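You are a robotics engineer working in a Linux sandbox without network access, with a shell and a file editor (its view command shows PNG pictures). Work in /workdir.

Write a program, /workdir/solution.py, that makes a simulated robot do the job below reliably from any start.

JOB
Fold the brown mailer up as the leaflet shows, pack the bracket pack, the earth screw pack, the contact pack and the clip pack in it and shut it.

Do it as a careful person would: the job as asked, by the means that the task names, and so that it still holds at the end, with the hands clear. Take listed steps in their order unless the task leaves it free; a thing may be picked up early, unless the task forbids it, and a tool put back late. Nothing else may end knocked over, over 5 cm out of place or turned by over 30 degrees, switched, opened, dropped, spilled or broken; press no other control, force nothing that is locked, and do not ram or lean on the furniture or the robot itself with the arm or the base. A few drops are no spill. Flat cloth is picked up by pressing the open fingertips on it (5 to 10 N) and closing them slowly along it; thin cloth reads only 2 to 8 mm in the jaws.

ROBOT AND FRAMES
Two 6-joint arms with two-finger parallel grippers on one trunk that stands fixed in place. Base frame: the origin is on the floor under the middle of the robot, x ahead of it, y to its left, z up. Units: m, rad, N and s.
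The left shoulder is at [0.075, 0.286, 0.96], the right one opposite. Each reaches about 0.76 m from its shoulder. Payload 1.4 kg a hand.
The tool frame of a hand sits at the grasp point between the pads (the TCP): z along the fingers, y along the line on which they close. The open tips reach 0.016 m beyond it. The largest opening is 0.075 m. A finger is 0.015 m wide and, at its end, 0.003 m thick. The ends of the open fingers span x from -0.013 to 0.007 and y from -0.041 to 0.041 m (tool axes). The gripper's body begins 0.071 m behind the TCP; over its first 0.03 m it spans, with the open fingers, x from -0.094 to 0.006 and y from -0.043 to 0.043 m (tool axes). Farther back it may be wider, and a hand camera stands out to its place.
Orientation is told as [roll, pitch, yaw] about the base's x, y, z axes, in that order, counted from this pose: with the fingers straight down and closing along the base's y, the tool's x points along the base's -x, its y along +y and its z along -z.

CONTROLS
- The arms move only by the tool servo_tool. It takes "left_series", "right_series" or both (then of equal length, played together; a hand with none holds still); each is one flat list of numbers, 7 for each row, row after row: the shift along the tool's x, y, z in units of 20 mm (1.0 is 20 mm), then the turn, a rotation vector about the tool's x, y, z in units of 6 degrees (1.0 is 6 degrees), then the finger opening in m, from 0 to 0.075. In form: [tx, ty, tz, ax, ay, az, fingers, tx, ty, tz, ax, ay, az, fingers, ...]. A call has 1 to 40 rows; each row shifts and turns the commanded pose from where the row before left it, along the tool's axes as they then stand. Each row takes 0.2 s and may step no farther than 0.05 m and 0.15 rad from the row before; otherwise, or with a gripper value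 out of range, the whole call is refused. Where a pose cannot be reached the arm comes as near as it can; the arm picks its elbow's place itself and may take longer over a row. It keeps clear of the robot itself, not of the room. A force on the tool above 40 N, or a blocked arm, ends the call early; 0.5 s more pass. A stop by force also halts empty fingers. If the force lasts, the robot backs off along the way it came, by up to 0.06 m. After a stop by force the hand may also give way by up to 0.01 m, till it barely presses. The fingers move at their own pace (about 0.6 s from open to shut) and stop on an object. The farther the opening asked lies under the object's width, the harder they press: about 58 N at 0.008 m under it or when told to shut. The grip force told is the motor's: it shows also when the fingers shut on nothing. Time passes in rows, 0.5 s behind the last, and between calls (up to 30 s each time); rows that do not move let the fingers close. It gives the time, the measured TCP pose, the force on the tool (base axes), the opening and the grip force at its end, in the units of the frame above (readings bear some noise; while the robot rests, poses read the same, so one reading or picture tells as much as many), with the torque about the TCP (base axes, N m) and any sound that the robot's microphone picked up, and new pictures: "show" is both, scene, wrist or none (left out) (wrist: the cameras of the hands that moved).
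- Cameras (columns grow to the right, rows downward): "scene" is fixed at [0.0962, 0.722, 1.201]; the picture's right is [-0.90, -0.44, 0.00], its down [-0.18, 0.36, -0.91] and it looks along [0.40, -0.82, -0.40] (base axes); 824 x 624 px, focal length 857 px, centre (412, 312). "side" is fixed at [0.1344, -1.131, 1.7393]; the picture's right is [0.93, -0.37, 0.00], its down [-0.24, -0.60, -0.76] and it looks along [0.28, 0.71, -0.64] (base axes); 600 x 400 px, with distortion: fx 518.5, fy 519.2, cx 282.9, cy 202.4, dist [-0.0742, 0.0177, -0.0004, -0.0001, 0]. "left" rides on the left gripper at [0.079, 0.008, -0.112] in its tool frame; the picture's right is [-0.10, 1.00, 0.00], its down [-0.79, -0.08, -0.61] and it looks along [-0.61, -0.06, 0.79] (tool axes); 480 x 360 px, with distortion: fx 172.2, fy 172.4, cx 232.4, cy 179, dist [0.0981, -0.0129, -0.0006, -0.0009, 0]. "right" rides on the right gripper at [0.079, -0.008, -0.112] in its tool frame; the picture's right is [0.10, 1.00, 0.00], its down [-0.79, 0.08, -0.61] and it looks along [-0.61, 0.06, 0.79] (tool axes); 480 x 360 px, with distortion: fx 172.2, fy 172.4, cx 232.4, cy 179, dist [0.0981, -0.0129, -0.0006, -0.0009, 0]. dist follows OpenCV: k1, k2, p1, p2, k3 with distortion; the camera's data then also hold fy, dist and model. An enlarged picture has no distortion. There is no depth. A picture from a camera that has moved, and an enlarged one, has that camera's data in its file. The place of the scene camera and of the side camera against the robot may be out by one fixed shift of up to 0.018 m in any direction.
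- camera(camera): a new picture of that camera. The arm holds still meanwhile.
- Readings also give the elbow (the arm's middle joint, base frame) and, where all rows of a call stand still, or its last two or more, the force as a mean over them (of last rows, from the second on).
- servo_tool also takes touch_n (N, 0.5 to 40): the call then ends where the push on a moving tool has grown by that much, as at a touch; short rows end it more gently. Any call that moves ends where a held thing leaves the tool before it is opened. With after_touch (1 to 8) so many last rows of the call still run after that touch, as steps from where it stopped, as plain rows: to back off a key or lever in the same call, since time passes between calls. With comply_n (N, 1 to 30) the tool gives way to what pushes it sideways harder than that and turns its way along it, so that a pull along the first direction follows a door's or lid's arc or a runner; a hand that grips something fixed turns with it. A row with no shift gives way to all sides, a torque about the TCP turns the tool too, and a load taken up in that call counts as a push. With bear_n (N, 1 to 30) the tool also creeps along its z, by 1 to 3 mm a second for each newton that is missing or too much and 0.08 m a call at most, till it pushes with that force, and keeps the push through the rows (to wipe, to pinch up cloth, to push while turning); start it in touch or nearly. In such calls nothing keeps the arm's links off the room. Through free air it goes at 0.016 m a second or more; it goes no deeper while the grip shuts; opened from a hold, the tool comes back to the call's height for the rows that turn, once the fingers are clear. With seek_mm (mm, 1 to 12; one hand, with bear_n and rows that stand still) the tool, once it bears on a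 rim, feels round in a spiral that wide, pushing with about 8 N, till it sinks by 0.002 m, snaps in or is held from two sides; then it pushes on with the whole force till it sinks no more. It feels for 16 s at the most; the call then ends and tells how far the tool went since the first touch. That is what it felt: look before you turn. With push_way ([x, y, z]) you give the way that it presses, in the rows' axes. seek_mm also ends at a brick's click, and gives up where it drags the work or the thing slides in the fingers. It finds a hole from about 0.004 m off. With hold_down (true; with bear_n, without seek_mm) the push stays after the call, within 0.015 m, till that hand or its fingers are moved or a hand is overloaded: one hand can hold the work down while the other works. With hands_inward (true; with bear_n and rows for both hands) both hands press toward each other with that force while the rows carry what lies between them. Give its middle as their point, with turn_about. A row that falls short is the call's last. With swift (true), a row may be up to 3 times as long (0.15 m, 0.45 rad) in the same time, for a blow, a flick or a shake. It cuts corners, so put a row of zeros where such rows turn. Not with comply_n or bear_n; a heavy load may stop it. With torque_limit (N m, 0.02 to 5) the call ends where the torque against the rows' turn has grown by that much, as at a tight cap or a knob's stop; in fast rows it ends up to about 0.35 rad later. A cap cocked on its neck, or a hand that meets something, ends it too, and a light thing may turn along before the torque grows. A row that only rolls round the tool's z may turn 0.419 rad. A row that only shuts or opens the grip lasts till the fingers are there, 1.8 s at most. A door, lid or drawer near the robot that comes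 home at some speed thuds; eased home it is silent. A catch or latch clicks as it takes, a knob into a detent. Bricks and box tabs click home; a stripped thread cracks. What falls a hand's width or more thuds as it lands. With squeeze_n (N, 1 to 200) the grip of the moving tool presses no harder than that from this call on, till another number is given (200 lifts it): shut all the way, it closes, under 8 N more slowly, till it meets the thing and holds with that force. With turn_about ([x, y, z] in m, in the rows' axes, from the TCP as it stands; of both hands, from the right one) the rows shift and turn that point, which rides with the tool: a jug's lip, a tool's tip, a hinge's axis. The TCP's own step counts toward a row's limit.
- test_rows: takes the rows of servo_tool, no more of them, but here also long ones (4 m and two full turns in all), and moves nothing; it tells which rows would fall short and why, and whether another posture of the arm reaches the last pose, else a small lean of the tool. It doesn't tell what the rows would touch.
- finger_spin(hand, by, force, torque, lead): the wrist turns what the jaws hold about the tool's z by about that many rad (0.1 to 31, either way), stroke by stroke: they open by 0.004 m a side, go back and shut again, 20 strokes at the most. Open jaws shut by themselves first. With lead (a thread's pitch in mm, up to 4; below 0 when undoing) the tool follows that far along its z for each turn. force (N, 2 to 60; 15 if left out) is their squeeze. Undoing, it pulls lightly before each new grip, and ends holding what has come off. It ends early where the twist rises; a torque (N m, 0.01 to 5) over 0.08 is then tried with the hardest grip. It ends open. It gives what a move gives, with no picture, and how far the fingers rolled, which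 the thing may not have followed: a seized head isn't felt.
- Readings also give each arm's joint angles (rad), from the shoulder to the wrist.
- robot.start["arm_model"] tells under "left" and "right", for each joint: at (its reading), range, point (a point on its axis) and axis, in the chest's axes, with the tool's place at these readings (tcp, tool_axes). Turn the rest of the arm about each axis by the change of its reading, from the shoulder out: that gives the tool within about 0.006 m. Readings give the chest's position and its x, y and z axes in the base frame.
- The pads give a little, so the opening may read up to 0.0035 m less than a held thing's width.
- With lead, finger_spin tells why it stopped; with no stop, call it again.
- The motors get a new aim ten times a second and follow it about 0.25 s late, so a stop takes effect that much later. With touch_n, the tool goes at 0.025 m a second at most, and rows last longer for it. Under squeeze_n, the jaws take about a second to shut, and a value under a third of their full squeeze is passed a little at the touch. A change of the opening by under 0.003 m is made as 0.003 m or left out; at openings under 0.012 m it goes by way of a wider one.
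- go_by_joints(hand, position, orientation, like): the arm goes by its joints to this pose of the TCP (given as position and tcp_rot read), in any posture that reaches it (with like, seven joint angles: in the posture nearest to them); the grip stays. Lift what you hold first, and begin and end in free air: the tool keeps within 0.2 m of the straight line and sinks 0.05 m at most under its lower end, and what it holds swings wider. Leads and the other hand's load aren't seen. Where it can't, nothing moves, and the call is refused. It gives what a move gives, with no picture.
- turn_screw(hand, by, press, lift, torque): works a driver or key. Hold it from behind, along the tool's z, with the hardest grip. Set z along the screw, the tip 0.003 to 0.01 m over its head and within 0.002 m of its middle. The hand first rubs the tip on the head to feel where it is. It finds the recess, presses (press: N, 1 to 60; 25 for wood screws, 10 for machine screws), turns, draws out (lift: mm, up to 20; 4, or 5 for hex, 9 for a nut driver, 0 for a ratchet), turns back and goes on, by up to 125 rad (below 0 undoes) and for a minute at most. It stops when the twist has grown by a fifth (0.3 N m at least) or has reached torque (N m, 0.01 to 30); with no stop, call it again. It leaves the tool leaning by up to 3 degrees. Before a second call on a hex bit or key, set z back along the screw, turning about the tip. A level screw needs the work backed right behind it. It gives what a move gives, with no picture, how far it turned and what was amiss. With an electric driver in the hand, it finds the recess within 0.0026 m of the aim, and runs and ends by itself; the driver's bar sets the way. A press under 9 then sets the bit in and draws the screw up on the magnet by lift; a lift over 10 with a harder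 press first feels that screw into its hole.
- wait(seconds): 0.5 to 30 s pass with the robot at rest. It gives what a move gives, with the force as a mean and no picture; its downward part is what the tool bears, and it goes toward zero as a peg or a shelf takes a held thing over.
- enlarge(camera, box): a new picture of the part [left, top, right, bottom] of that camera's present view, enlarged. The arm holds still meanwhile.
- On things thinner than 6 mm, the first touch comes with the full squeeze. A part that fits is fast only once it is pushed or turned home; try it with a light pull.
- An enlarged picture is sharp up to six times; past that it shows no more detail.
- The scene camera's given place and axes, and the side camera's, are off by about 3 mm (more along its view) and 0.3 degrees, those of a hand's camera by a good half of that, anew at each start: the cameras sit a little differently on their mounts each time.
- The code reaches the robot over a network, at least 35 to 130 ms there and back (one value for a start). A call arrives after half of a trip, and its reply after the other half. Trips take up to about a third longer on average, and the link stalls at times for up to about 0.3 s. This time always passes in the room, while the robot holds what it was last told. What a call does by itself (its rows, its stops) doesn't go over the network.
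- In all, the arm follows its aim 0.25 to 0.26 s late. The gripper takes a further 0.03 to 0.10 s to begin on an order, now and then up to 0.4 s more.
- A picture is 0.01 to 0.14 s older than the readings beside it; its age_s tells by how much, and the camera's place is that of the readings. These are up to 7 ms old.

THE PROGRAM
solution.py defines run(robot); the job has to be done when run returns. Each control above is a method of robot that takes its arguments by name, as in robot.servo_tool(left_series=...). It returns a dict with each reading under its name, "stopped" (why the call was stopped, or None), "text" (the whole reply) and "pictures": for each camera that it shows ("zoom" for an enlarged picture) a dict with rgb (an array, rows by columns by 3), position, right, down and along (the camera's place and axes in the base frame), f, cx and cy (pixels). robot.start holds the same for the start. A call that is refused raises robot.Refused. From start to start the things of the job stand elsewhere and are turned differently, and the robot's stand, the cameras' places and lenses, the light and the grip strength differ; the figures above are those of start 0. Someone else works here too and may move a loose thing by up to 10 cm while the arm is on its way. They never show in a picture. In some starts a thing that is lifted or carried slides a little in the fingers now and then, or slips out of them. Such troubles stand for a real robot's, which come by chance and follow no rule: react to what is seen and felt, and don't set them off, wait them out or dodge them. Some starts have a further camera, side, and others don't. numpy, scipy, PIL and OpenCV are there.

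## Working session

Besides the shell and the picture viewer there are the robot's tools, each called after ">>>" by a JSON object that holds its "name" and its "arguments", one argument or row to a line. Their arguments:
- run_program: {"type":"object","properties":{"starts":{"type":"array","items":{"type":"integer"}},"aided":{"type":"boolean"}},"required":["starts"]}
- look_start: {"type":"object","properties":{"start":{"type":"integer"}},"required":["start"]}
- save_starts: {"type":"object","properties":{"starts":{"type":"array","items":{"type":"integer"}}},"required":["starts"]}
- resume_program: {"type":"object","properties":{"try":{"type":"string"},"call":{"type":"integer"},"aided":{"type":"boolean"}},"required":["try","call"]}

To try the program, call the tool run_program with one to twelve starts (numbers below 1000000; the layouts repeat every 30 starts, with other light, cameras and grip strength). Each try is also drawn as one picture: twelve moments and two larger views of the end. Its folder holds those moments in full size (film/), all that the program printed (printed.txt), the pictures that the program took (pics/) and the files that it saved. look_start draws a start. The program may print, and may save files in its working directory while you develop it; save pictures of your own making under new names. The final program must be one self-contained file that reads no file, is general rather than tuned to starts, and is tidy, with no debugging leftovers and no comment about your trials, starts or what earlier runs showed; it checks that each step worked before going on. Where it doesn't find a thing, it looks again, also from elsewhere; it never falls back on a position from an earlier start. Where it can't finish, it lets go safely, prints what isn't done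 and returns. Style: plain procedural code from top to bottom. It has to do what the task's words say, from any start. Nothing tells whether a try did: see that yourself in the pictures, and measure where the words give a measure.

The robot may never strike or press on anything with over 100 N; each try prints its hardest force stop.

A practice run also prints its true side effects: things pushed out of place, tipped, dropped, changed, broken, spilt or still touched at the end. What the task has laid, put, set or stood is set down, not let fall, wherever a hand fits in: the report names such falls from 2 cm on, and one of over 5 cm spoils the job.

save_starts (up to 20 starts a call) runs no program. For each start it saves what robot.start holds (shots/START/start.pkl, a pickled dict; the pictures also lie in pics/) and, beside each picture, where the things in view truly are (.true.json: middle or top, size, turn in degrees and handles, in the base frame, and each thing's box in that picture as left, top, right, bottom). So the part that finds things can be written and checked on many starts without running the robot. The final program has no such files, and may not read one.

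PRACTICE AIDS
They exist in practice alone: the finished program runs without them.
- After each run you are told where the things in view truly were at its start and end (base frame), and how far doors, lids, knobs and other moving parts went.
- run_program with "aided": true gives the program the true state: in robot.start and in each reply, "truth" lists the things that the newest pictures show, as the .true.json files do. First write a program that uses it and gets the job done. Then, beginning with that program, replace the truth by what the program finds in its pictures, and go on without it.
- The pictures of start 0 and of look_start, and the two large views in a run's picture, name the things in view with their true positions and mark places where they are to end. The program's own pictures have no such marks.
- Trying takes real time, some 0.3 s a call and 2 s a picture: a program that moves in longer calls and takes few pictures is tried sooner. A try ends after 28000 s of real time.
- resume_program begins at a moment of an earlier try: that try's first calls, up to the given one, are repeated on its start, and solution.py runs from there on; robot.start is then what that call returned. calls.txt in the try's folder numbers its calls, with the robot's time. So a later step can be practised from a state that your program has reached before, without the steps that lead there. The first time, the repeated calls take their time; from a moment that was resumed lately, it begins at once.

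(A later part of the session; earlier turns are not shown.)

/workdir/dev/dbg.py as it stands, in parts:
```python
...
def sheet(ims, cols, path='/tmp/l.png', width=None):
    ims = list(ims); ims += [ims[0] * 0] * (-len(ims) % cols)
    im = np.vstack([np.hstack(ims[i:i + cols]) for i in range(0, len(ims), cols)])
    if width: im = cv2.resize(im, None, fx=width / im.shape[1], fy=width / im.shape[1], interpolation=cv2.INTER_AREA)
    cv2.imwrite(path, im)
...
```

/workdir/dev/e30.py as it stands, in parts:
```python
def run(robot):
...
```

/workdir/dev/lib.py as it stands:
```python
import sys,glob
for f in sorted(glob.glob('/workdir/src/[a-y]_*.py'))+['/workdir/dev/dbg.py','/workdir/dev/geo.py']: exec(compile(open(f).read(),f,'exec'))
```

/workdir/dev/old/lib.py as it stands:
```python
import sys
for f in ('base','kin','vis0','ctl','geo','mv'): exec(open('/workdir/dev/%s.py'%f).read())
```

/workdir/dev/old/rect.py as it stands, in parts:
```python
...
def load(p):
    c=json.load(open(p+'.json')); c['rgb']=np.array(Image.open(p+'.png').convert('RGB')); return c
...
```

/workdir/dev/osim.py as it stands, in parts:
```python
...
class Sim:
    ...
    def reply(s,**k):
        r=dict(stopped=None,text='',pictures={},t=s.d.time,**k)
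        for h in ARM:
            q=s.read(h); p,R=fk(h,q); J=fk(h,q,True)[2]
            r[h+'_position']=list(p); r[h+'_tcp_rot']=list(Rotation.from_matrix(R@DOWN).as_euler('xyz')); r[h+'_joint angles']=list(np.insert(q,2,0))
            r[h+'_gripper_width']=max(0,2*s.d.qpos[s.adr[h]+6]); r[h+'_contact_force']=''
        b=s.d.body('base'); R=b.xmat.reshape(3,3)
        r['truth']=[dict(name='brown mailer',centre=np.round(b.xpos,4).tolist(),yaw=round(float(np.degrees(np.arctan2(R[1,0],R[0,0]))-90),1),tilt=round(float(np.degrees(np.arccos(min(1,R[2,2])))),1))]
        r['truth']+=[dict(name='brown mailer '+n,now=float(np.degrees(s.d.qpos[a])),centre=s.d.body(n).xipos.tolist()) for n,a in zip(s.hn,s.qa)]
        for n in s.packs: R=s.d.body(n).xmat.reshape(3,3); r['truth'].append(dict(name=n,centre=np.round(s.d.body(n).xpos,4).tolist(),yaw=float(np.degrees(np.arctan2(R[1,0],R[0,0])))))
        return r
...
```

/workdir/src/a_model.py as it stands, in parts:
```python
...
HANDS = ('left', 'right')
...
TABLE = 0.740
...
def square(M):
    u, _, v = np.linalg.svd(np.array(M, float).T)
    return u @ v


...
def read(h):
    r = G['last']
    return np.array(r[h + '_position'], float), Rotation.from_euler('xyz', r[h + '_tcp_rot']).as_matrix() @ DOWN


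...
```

```bash
cd /workdir
ls runs/049_start20 runs/049_start20/film shots shots/0 shots/0/pics; cat /tmp/lay.py; cat shots/0/pics/*scene*.true.json | head -c 3000
```

```text
runs/049_start20:
calls.txt
film
film.png
marks.pkl
pics
printed.txt
shots.pkl
solution.py

runs/049_start20/film:
00_761s.png
01_761s.png
02_802s.png
03_802s.png
04_802s.png
05_845s.png
06_845s.png
07_889s.png
08_889s.png
09_889s.png
10_916s.png
11_916s.png

shots:
0
1
10
11
12
13
14
15
16
17
18
19
2
20
21
22
23
24
25
26
27
28
29
3
30
31
4
5
6
60
7
8
9

shots/0:
pics
start.pkl

shots/0/pics:
000_left.json
000_left.png
000_left.true.json
000_right.json
000_right.png
000_right.true.json
000_scene.json
000_scene.png
000_scene.true.json
000_side.json
000_side.png
000_side.true.json
import sys
exec(open('/workdir/dev/lib.py').read())
import json,glob
def things(s):
    T={}
    for f in glob.glob('/workdir/shots/%d/pics/*.true.json'%s):
        d=json.load(open(f))
        for t in (d if isinstance(d,list) else d.get('things',d)): T[t['name']]=t
    return T
ims=[];S=260
P=lambda p:(int(S/2-p[1]*S/1.3),int(S*.72-(p[0]-.05)*S/1.3))
names=set()
for s in range(30):
    T=things(s); names|={n for n in T if 'mailer' not in n}
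    im=np.full((int(S*.75),S,3),255,np.uint8)
    m=T['brown mailer']; X[:]=0; X[:3]=*m['centre'][:2],np.radians(m['yaw']+90)
    for n,(R,t) in frames(X).items():
        pts=np.array([(x,y,0) for x,y in PANELS[n][3]])/1000@R.T+t
        cv2.fillPoly(im,[np.array([P(p) for p in pts])],(140,190,220))
    for n,c in (('bracket pack',(255,0,0)),('earth screw pack',(0,160,0)),('contact pack',(0,130,255)),('clip pack',(0,0,220)))+tuple((n,(90,90,90)) for n in T if 'mailer' not in n and 'pack' not in n):
        if n not in T: print(s,'no',n); continue
        t=T[n]; a=np.array([(x,y,0) for x,y in rect(-.5,.5,-.5,.5)])*[*t['size'][:2],0]@rz(t['yaw']).T+t.get('centre',t.get('top'))
        cv2.fillPoly(im,[np.array([P(p) for p in a])],c)
    for g in (1,-1):
        cv2.circle(im,P((.075,g*.286)),int(.48*S/1.3),(180,180,180))
    cv2.putText(im,str(s),(3,14),0,.5,(0,0,0)); cv2.rectangle(im,(0,0),(S-1,int(S*.75)-1),(0,0,0)); ims.append(im)
sheet(ims,6); print(names)
{"time_s": 0.0, "things": [{"name": "brown mailer", "centre": [0.431, -0.064, 0.741], "size": [0.206, 0.123, 0.003], "yaw": -110.0, "tilt": 0, "foot_top_z": [0.74, 0.743], "box": [347, 329, 554, 428]}, {"name": "bracket pack", "centre": [0.483, 0.281, 0.752], "size": [0.11, 0.04, 0.024], "yaw": 12.0, "tilt": 0, "foot_top_z": [0.74, 0.764], "box": [147, 489, 295, 564]}, {"name": "brown mailer inside", "top": [0.435, -0.065, 0.743], "size": [0.162, 0.096], "yaw": -110.0}, {"name": "earth screw pack", "centre": [0.611, 0.231, 0.749], "size": [0.055, 0.04, 0.018], "yaw": 179.0, "tilt": 0, "foot_top_z": [0.74, 0.758], "box": [106, 434, 183, 486]}, {"name": "contact pack", "centre": [0.557, -0.535, 0.75], "size": [0.058, 0.036, 0.02], "yaw": -111.0, "tilt": 0, "foot_top_z": [0.74, 0.76], "box": [479, 220, 520, 244]}, {"name":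 "clip pack", "centre": [0.362, -0.376, 0.749], "size": [0.052, 0.038, 0.018], "yaw": 42.0, "tilt": 0, "foot_top_z": [0.74, 0.758], "box": [567, 272, 614, 297]}, {"name": "brown mailer left front ear", "centre": [0.389, 0.087, 0.741], "handles": [[0.4, 0.107, 0.741]], "moves": "turns", "axis": [0.94, -0.34, 0.0], "pivot": [0.377, 0.062, 0.741], "now": -0.0, "shut_open": [90.0, 0.0], "box": [390, 426, 472, 468]}, {"name": "brown mailer front wall", "centre": [0.344, -0.032, 0.741], "moves": "turns", "axis": [0.34, 0.94, 0.0], "pivot": [0.373, -0.043, 0.741], "now": 0.0, "shut_open": [90.0, 0.0], "box": [428, 362, 598, 452]}, {"name": "brown mailer right front ear", "centre": [0.301, -0.152, 0.741], "handles": [[0.298, -0.174, 0.741]], "moves": "turns", "axis": [-0.94, 0.34, 0.0], "pivot": [0.309, -0.126, 0.741], "now": -0.0, "shut_open": [90.0, 0.0], "box": [554, 349, 614, 381]}, {"name": "brown mailer right wall top", "centre": [0.373, -0.223, 0.741], "moves": "turns", "axis": [-0.94, 0.34, 0.0], "pivot": [0.374, -0.22, 0.741], "now": 0.0, "shut_open": [90.0, 0.0], "box": [509, 314, 588, 345]}, {"name": "brown mailer right inner wall", "centre": [0.361, -0.256, 0.741], "handles": [[0.353, -0.277, 0.741]], "moves": "turns", "axis": [-0.94, 0.34, 0.0], "pivot": [0.372, -0.226, 0.741], "now": 0.0, "shut_open": [90.0, 0.0], "box": [513, 302, 615, 344]}, {"name": "brown mailer right outer wall", "centre": [0.385, -0.191, 0.741], "moves": "turns", "axis": [-0.94, 0.34, 0.0], "pivot": [0.396, -0.161, 0.741], "now": 0.0, "shut_open": [90.0, 0.0], "box": [475, 315, 588, 363]}, {"name": "brown mailer left outer wall", "centre": [0.477, 0.063, 0.741], "moves": "turns", "axis": [0.94, -0.34, 0.0], "pivot": [0.466, 0.033, 0.741], "now": 0.0, "shut_open": [90.0, 0.0], "box": [298, 384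, 426, 453]}, {"name": "brown mailer left wall top", "centre": [0.489, 0.096, 0.741], "moves": "turns", "axis": [0.94, -0.34, 0.0], "pivot": [0.488, 0.093, 0.741], "now": 0.0, "shut_open": [90.0, 0.0], "box": [297, 405, 375, 453]}, {"name": "brown mailer right back ear", "centre": [0.474, -0.215, 0.741], "handles": [[0.463, -0.234, 0.741]], "moves": "turns", "axis":
```

View /workdir/start0/pics/000_scene.png

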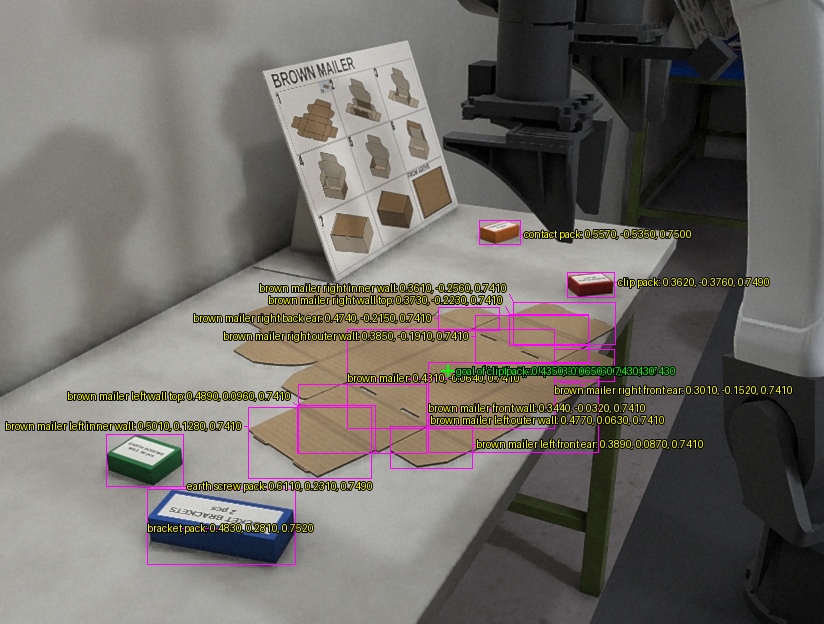

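```bash
cd /workdir; cat dev/lib.py; sed -i 's/S=260/S=320/' /tmp/lay.py; python /tmp/lay.py; python - <<'E'
import json,glob
for s in range(30):
    T={}
    for f in glob.glob('/workdir/shots/%d/pics/*.true.json'%s):
        for t in json.load(open(f))['things']: T[t['name']]=t
    m=T['brown mailer']
    o=[(n,t.get('centre',t.get('top')),t['yaw']) for n,t in T.items() if 'mailer' not in n]
    print(s,'box',m['centre'][:2],(m['yaw']+270)%360-180,' '.join('%s(%.2f,%.2f,%d)'%(n[:4],c[0],c[1],y) for n,c,y in sorted(o)), 'side' if glob.glob('/workdir/shots/%d/pics/*side.png'%s) else '')
E
```

```text
import sys,glob
for f in sorted(glob.glob('/workdir/src/[a-y]_*.py'))+['/workdir/dev/dbg.py','/workdir/dev/geo.py']: exec(compile(open(f).read(),f,'exec'))
{'leaflet', 'contact pack', 'clip pack', 'bracket pack', 'earth screw pack'}
0 box [0.431, -0.064] -20.0 brac(0.48,0.28,12) clip(0.36,-0.38,42) cont(0.56,-0.54,-111) eart(0.61,0.23,179) side
1 box [0.43, -0.133] 4.0 brac(0.56,0.22,19) clip(0.38,-0.42,-112) cont(0.51,-0.49,-32) eart(0.41,0.19,-63) side
2 box [0.416, -0.108] 25.0 brac(0.37,0.22,19) clip(0.53,-0.55,170) cont(0.34,-0.46,-12) eart(0.54,0.20,-90) side
3 box [0.325, 0.097] 15.0 brac(0.35,0.45,-24) clip(0.28,-0.32,-35) cont(0.26,-0.18,-178) eart(0.41,0.33,73) side
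4 box [0.381, -0.036] -12.0 brac(0.34,0.35,114) clip(0.49,-0.28,-176) cont(0.29,-0.37,25) eart(0.28,0.24,175) side
5 box [0.41, -0.035] 19.0 brac(0.33,0.39,161) clip(0.51,-0.40,-177) cont(0.40,-0.30,-165) eart(0.48,0.29,29) side
6 box [0.377, -0.044] 11.0 brac(0.43,0.37,152) clip(0.29,-0.29,5) cont(0.32,-0.37,47) eart(0.47,0.21,98) side
7 box [0.422, -0.083] -14.0 brac(0.31,0.21,130) clip(0.55,-0.36,29) cont(0.45,-0.39,122) eart(0.38,0.34,148) side
8 box [0.391, -0.166] -1.0 brac(0.32,0.20,-96) clip(0.44,-0.52,19) cont(0.50,-0.40,109) eart(0.48,0.09,92) side
9 box [0.495, 0.137] -54.0 brac(0.44,0.45,-90) clip(0.32,-0.22,24) cont(0.42,-0.45,-124) eart(0.61,0.40,156) side
10 box [0.443, -0.065] 12.0 brac(0.44,0.39,-42) clip(0.55,-0.39,85) cont(0.46,-0.49,148) eart(0.48,0.27,12) side
11 box [0.303, -0.119] -3.0 brac(0.25,0.35,-67) clip(0.45,-0.34,31) cont(0.26,-0.52,-79) eart(0.34,0.33,-140) leaf(0.60,-0.46,-91) side
12 box [0.462, -0.042] -21.0 brac(0.47,0.26,149) clip(0.47,-0.44,169) cont(0.39,-0.38,-168) eart(0.34,0.12,23) side
13 box [0.428, 0.031] -100.0 brac(0.27,0.36,-37) clip(0.41,-0.47,108) cont(0.43,-0.35,-104) eart(0.49,0.25,31) side
14 box [0.392, -0.064] 13.0 brac(0.28,0.22,166) clip(0.49,-0.38,-51) cont(0.26,-0.40,81) eart(0.51,0.26,-82) side
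15 box [0.321, -0.01] -7.0 brac(0.21,0.45,-86) clip(0.22,-0.31,161) cont(0.35,-0.30,-23) eart(0.39,0.34,63) side
16 box [0.348, -0.068] 5.0 brac(0.34,0.31,-11) clip(0.32,-0.40,-31) cont(0.40,-0.47,7) eart(0.45,0.19,153) side
17 box [0.31, -0.073] -8.0 brac(0.30,0.25,-72) clip(0.36,-0.37,140) cont(0.32,-0.49,-16) eart(0.46,0.19,92) leaf(0.60,-0.46,-87) side
18 box [0.367, -0.018] 14.0 brac(0.45,0.37,-49) clip(0.40,-0.31,-72) cont(0.53,-0.29,-70) eart(0.46,0.25,18) side
19 box [0.388, -0.014] -16.0 brac(0.27,0.39,-45) clip(0.30,-0.37,-154) cont(0.42,-0.34,-147) eart(0.37,0.34,-141) side
20 box [0.391, 0.021] -3.0 brac(0.43,0.35,-137) clip(0.50,-0.27,121) cont(0.42,-0.37,-88) eart(0.58,0.21,-159) side
21 box [0.419, 0.014] 3.0 brac(0.42,0.47,6) clip(0.32,-0.32,-91) cont(0.32,-0.23,158) eart(0.49,0.32,88) side
22 box [0.44, -0.013] -7.0 brac(0.46,0.43,129) clip(0.62,-0.34,7) cont(0.42,-0.36,-119) eart(0.56,0.30,-9) side
23 box [0.352, -0.01] 5.0 brac(0.36,0.40,-71) clip(0.50,-0.23,70) cont(0.28,-0.48,-82) eart(0.41,0.29,-92) side
24 box [0.398, 0.05] -9.0 brac(0.40,0.44,-159) clip(0.49,-0.27,-131) cont(0.33,-0.29,144) eart(0.48,0.35,135) side
25 box [0.406, 0.064] -6.0 brac(0.32,0.32,-75) clip(0.51,-0.30,0) cont(0.51,-0.21,-177) eart(0.54,0.27,126) side
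26 box [0.307, -0.092] -22.0 brac(0.36,0.33,25) clip(0.33,-0.55,161) cont(0.31,-0.37,-24) eart(0.27,0.17,89) side
27 box [0.404, 0.021] 45.0 brac(0.34,0.39,-68) clip(0.52,-0.33,-46) cont(0.39,-0.26,-64) eart(0.45,0.34,129) side
28 box [0.442, -0.031] -134.0 brac(0.36,0.25,76) clip(0.49,-0.54,151) cont(0.43,-0.36,122) eart(0.47,0.18,-60) side
29 box [0.422, 0.025] -22.0 brac(0.56,0.38,-14) clip(0.48,-0.23,-4) cont(0.56,-0.33,-146) eart(0.62,0.20,131) side
```

View /tmp/l.png

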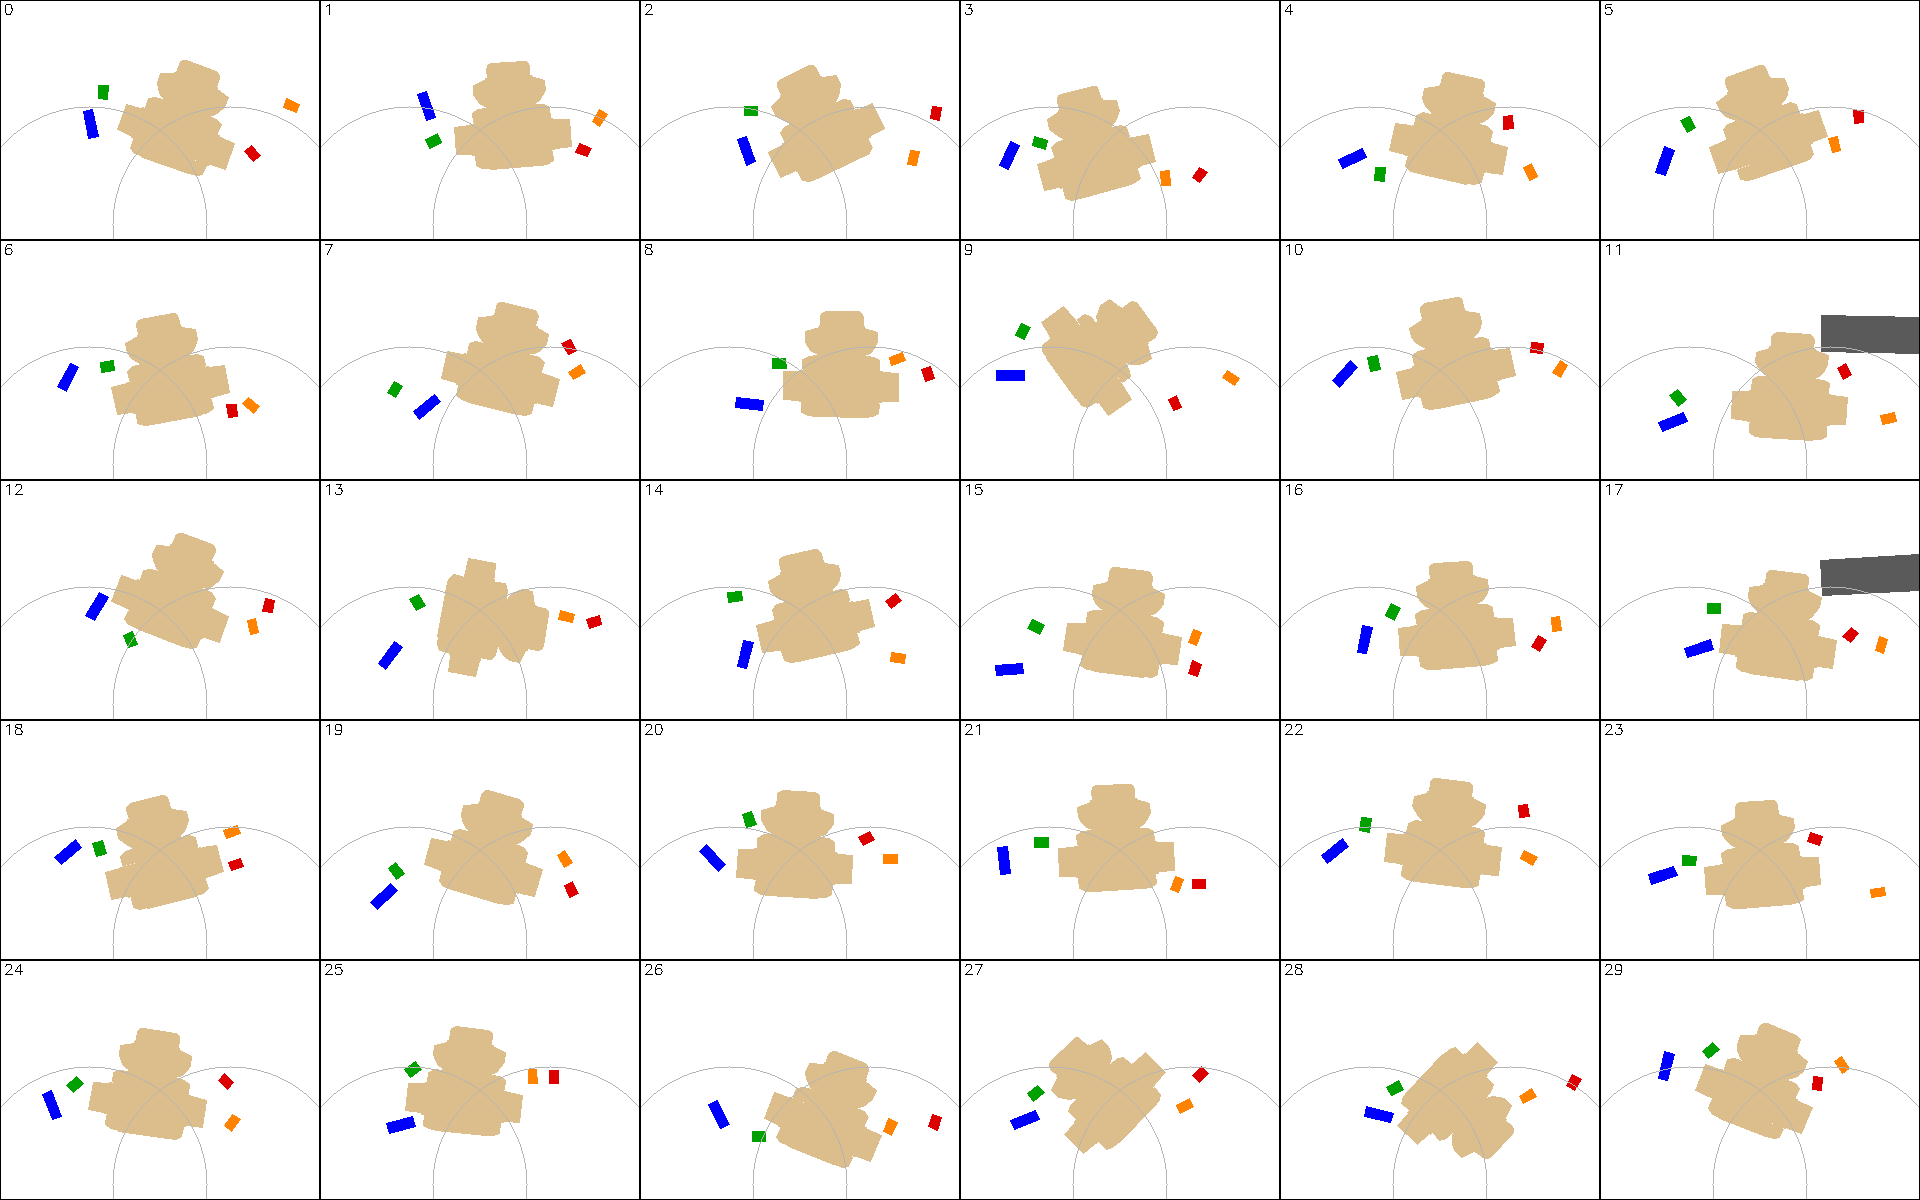

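```bash
cd /workdir; cat > /tmp/top.py <<'E'
import sys
exec(open('/workdir/dev/lib.py').read())
def top(pic,S=260,z=TABLE):
    xs=np.linspace(1.0,0.05,int(.95*S)); ys=np.linspace(.75,-.75,int(1.5*S))
    P=np.stack(np.broadcast_arrays(xs[:,None],ys[None],z),-1)
    C=square([pic['right'],pic['down'],pic['along']]); q=(P-pic['position'])@C
    u=q[...,:2]/np.maximum(q[...,2:],.01); 
    if pic.get('dist') is not None:
        d=pic['dist']; r2=np.minimum((u**2).sum(-1,keepdims=True),3); u=u*(1+d[0]*r2+d[1]*r2**2)
    uv=(u*[pic['f'],pic.get('fy') or pic['f']]+[pic['cx'],pic['cy']]).astype(np.float32)
    im=cv2.remap(pic['rgb'][...,::-1].copy(),uv[...,0],uv[...,1],cv2.INTER_LINEAR)
    for x in (.2,.4,.6,.72,.8): 
        r=int((1.0-x)*S); im[r,::4]=(0,0,255) if x==.72 else (255,255,0)
    im[::4,int(.75*S)]=(255,255,0)
    return im
ims=[]
for s in map(int,sys.argv[2:]):
    st=pickle.load(open('/workdir/shots/%d/start.pkl'%s,'rb'))
    im=top(st['pictures'].get(sys.argv[1]) or st['pictures']['scene']); cv2.putText(im,str(s),(3,14),0,.5,(0,255,255)); ims.append(im)
sheet(ims,5)
E
python /tmp/top.py side $(seq 0 29)
```

```text
(no output)
```

View /tmp/l.png

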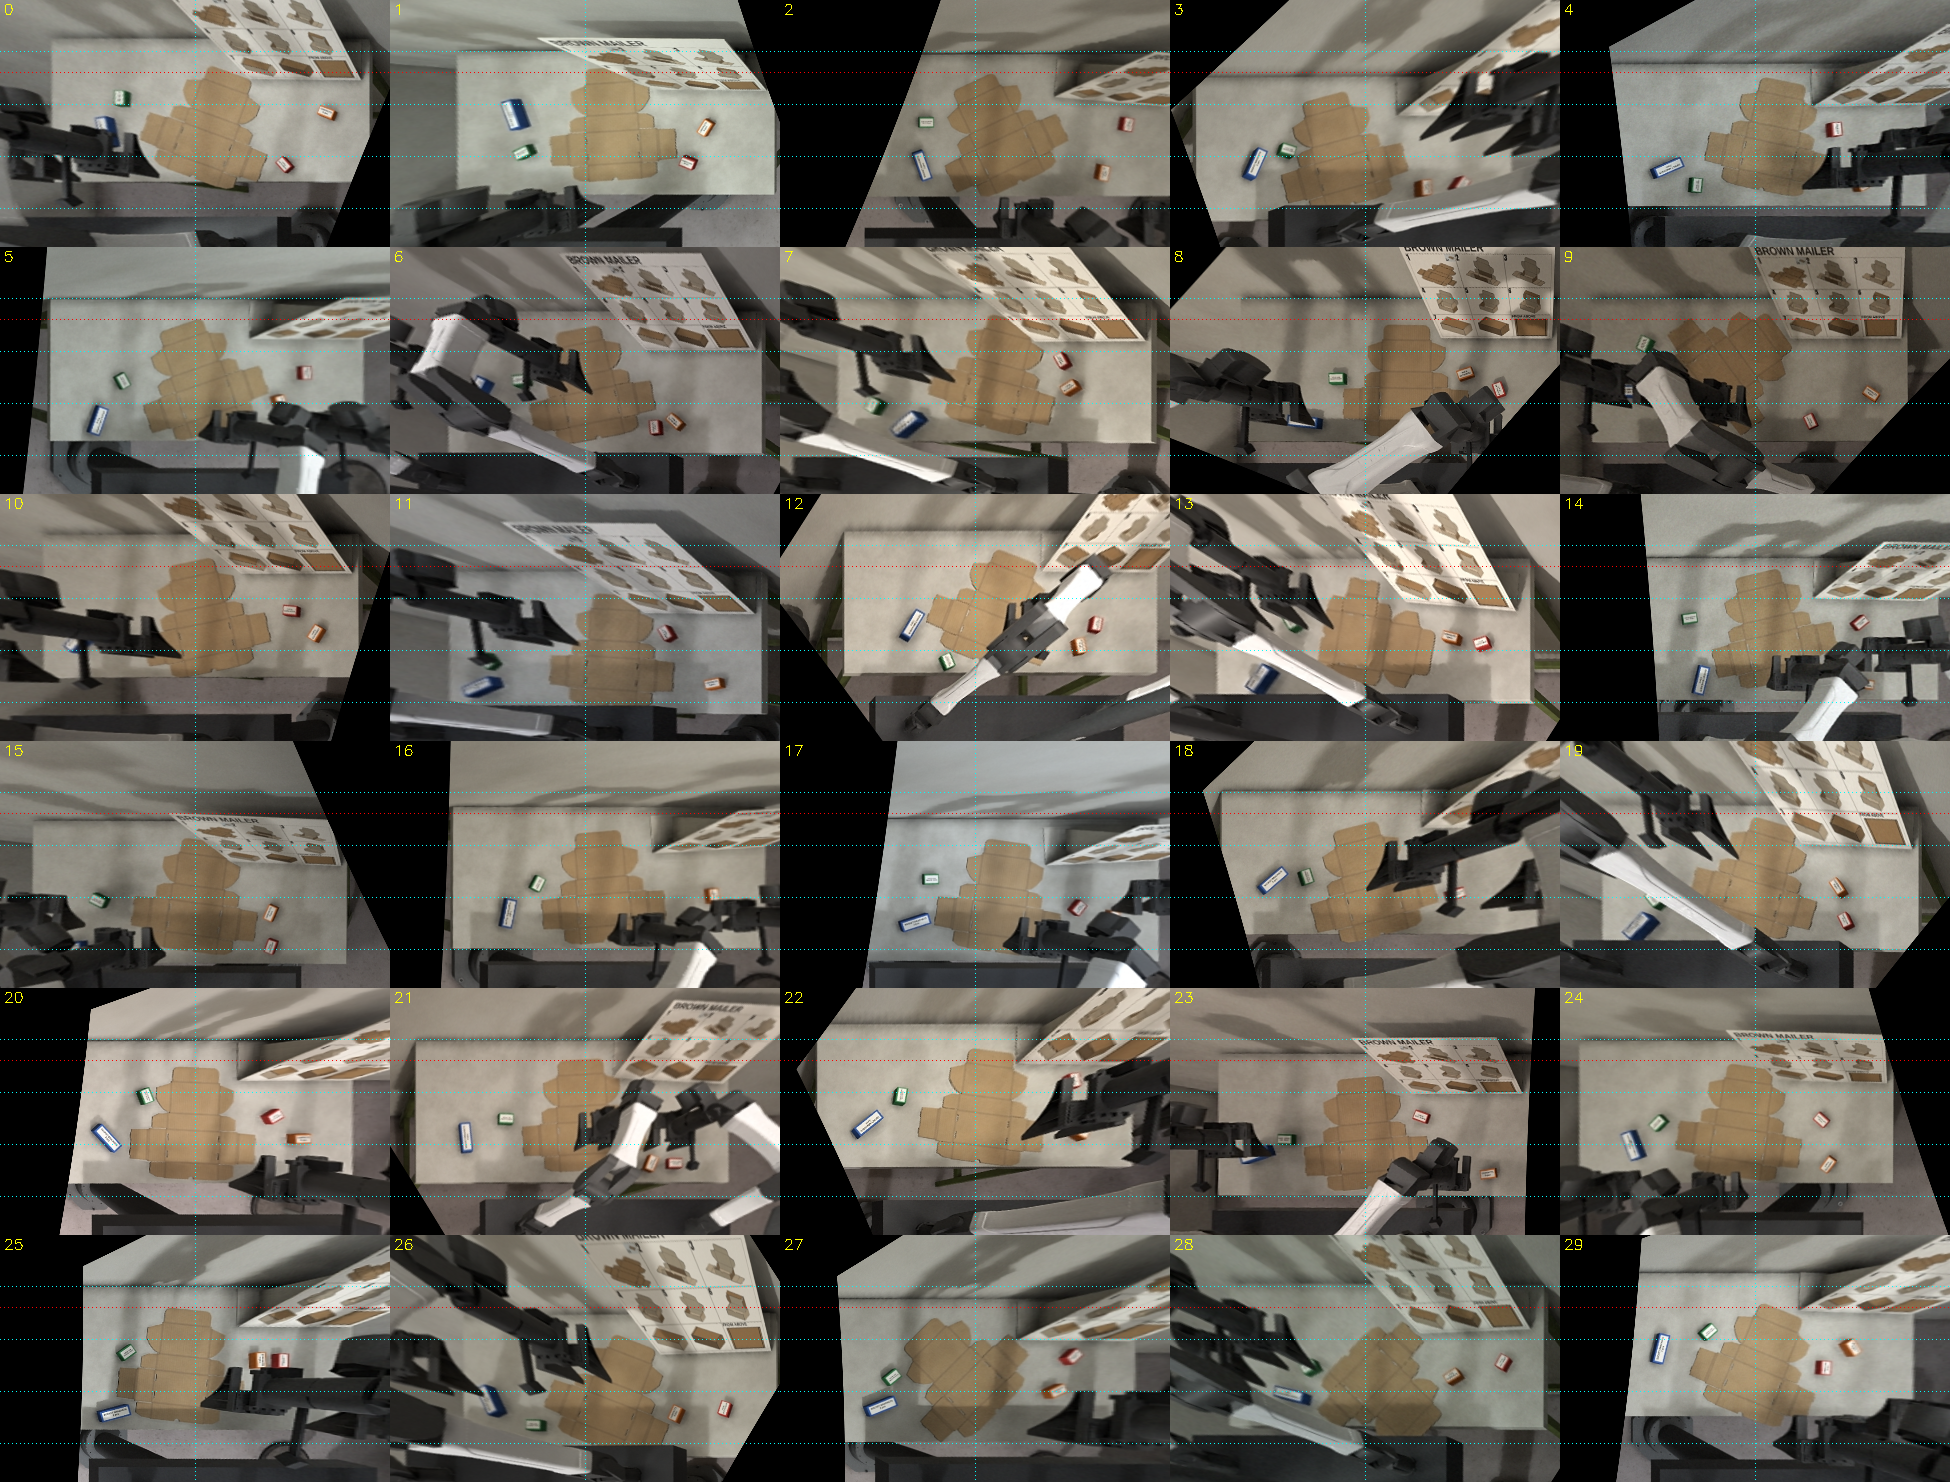

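```bash
cd /workdir; cat > /tmp/shots.py <<'E'
exec(open('/workdir/dev/lib.py').read())
ALL=[]
for d in sorted(glob.glob('/workdir/runs/0[2-9]*')):
    try: S=pickle.load(open(d+'/shots.pkl','rb'))
    except Exception as e: continue
    for i,s in enumerate(S): ALL.append((d[-11:],i,s))
E
python - <<'E'
exec(open('/tmp/shots.py').read())
import collections
print(collections.Counter(a[0] for a in ALL))
ims=[]
for d,i,(h,b,r,n) in ALL:
    if d[:3] in('036','043','044','046','048','049'):
        im=r['pictures'][h]['rgb'][...,::-1].copy(); cv2.putText(im,'%s %d %s'%(d[:3],i,h),(3,14),0,.5,(0,0,255)); ims.append(im)
print(len(ims)); sheet(ims[:6]+ims[-18::3],4)
ims=[]
for s in (0,3,8,9,11,15,17,22):
    st=pickle.load(open('/workdir/shots/%d/start.pkl'%s,'rb'))
    for h in HANDS: ims.append(st['pictures'][h]['rgb'][...,::-1])
sheet(ims,4,'/tmp/m.png')
E
```

```text
Counter({'025_start20': 20, '035_start20': 12, '031_start20': 10, '033_start20': 10, '036_start20': 10, '034_start20': 8, '039_start20': 7, '046_start20': 6, '047_start20': 6, '048_start20': 6, '027_start20': 4, '032_start20': 4, '042_start20': 4, '037_start20': 3, '043_start20': 3, '044_start20': 3, '029_start20': 2, '030_start20': 2, '045_start20': 2, '049_start20': 2})
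30
```

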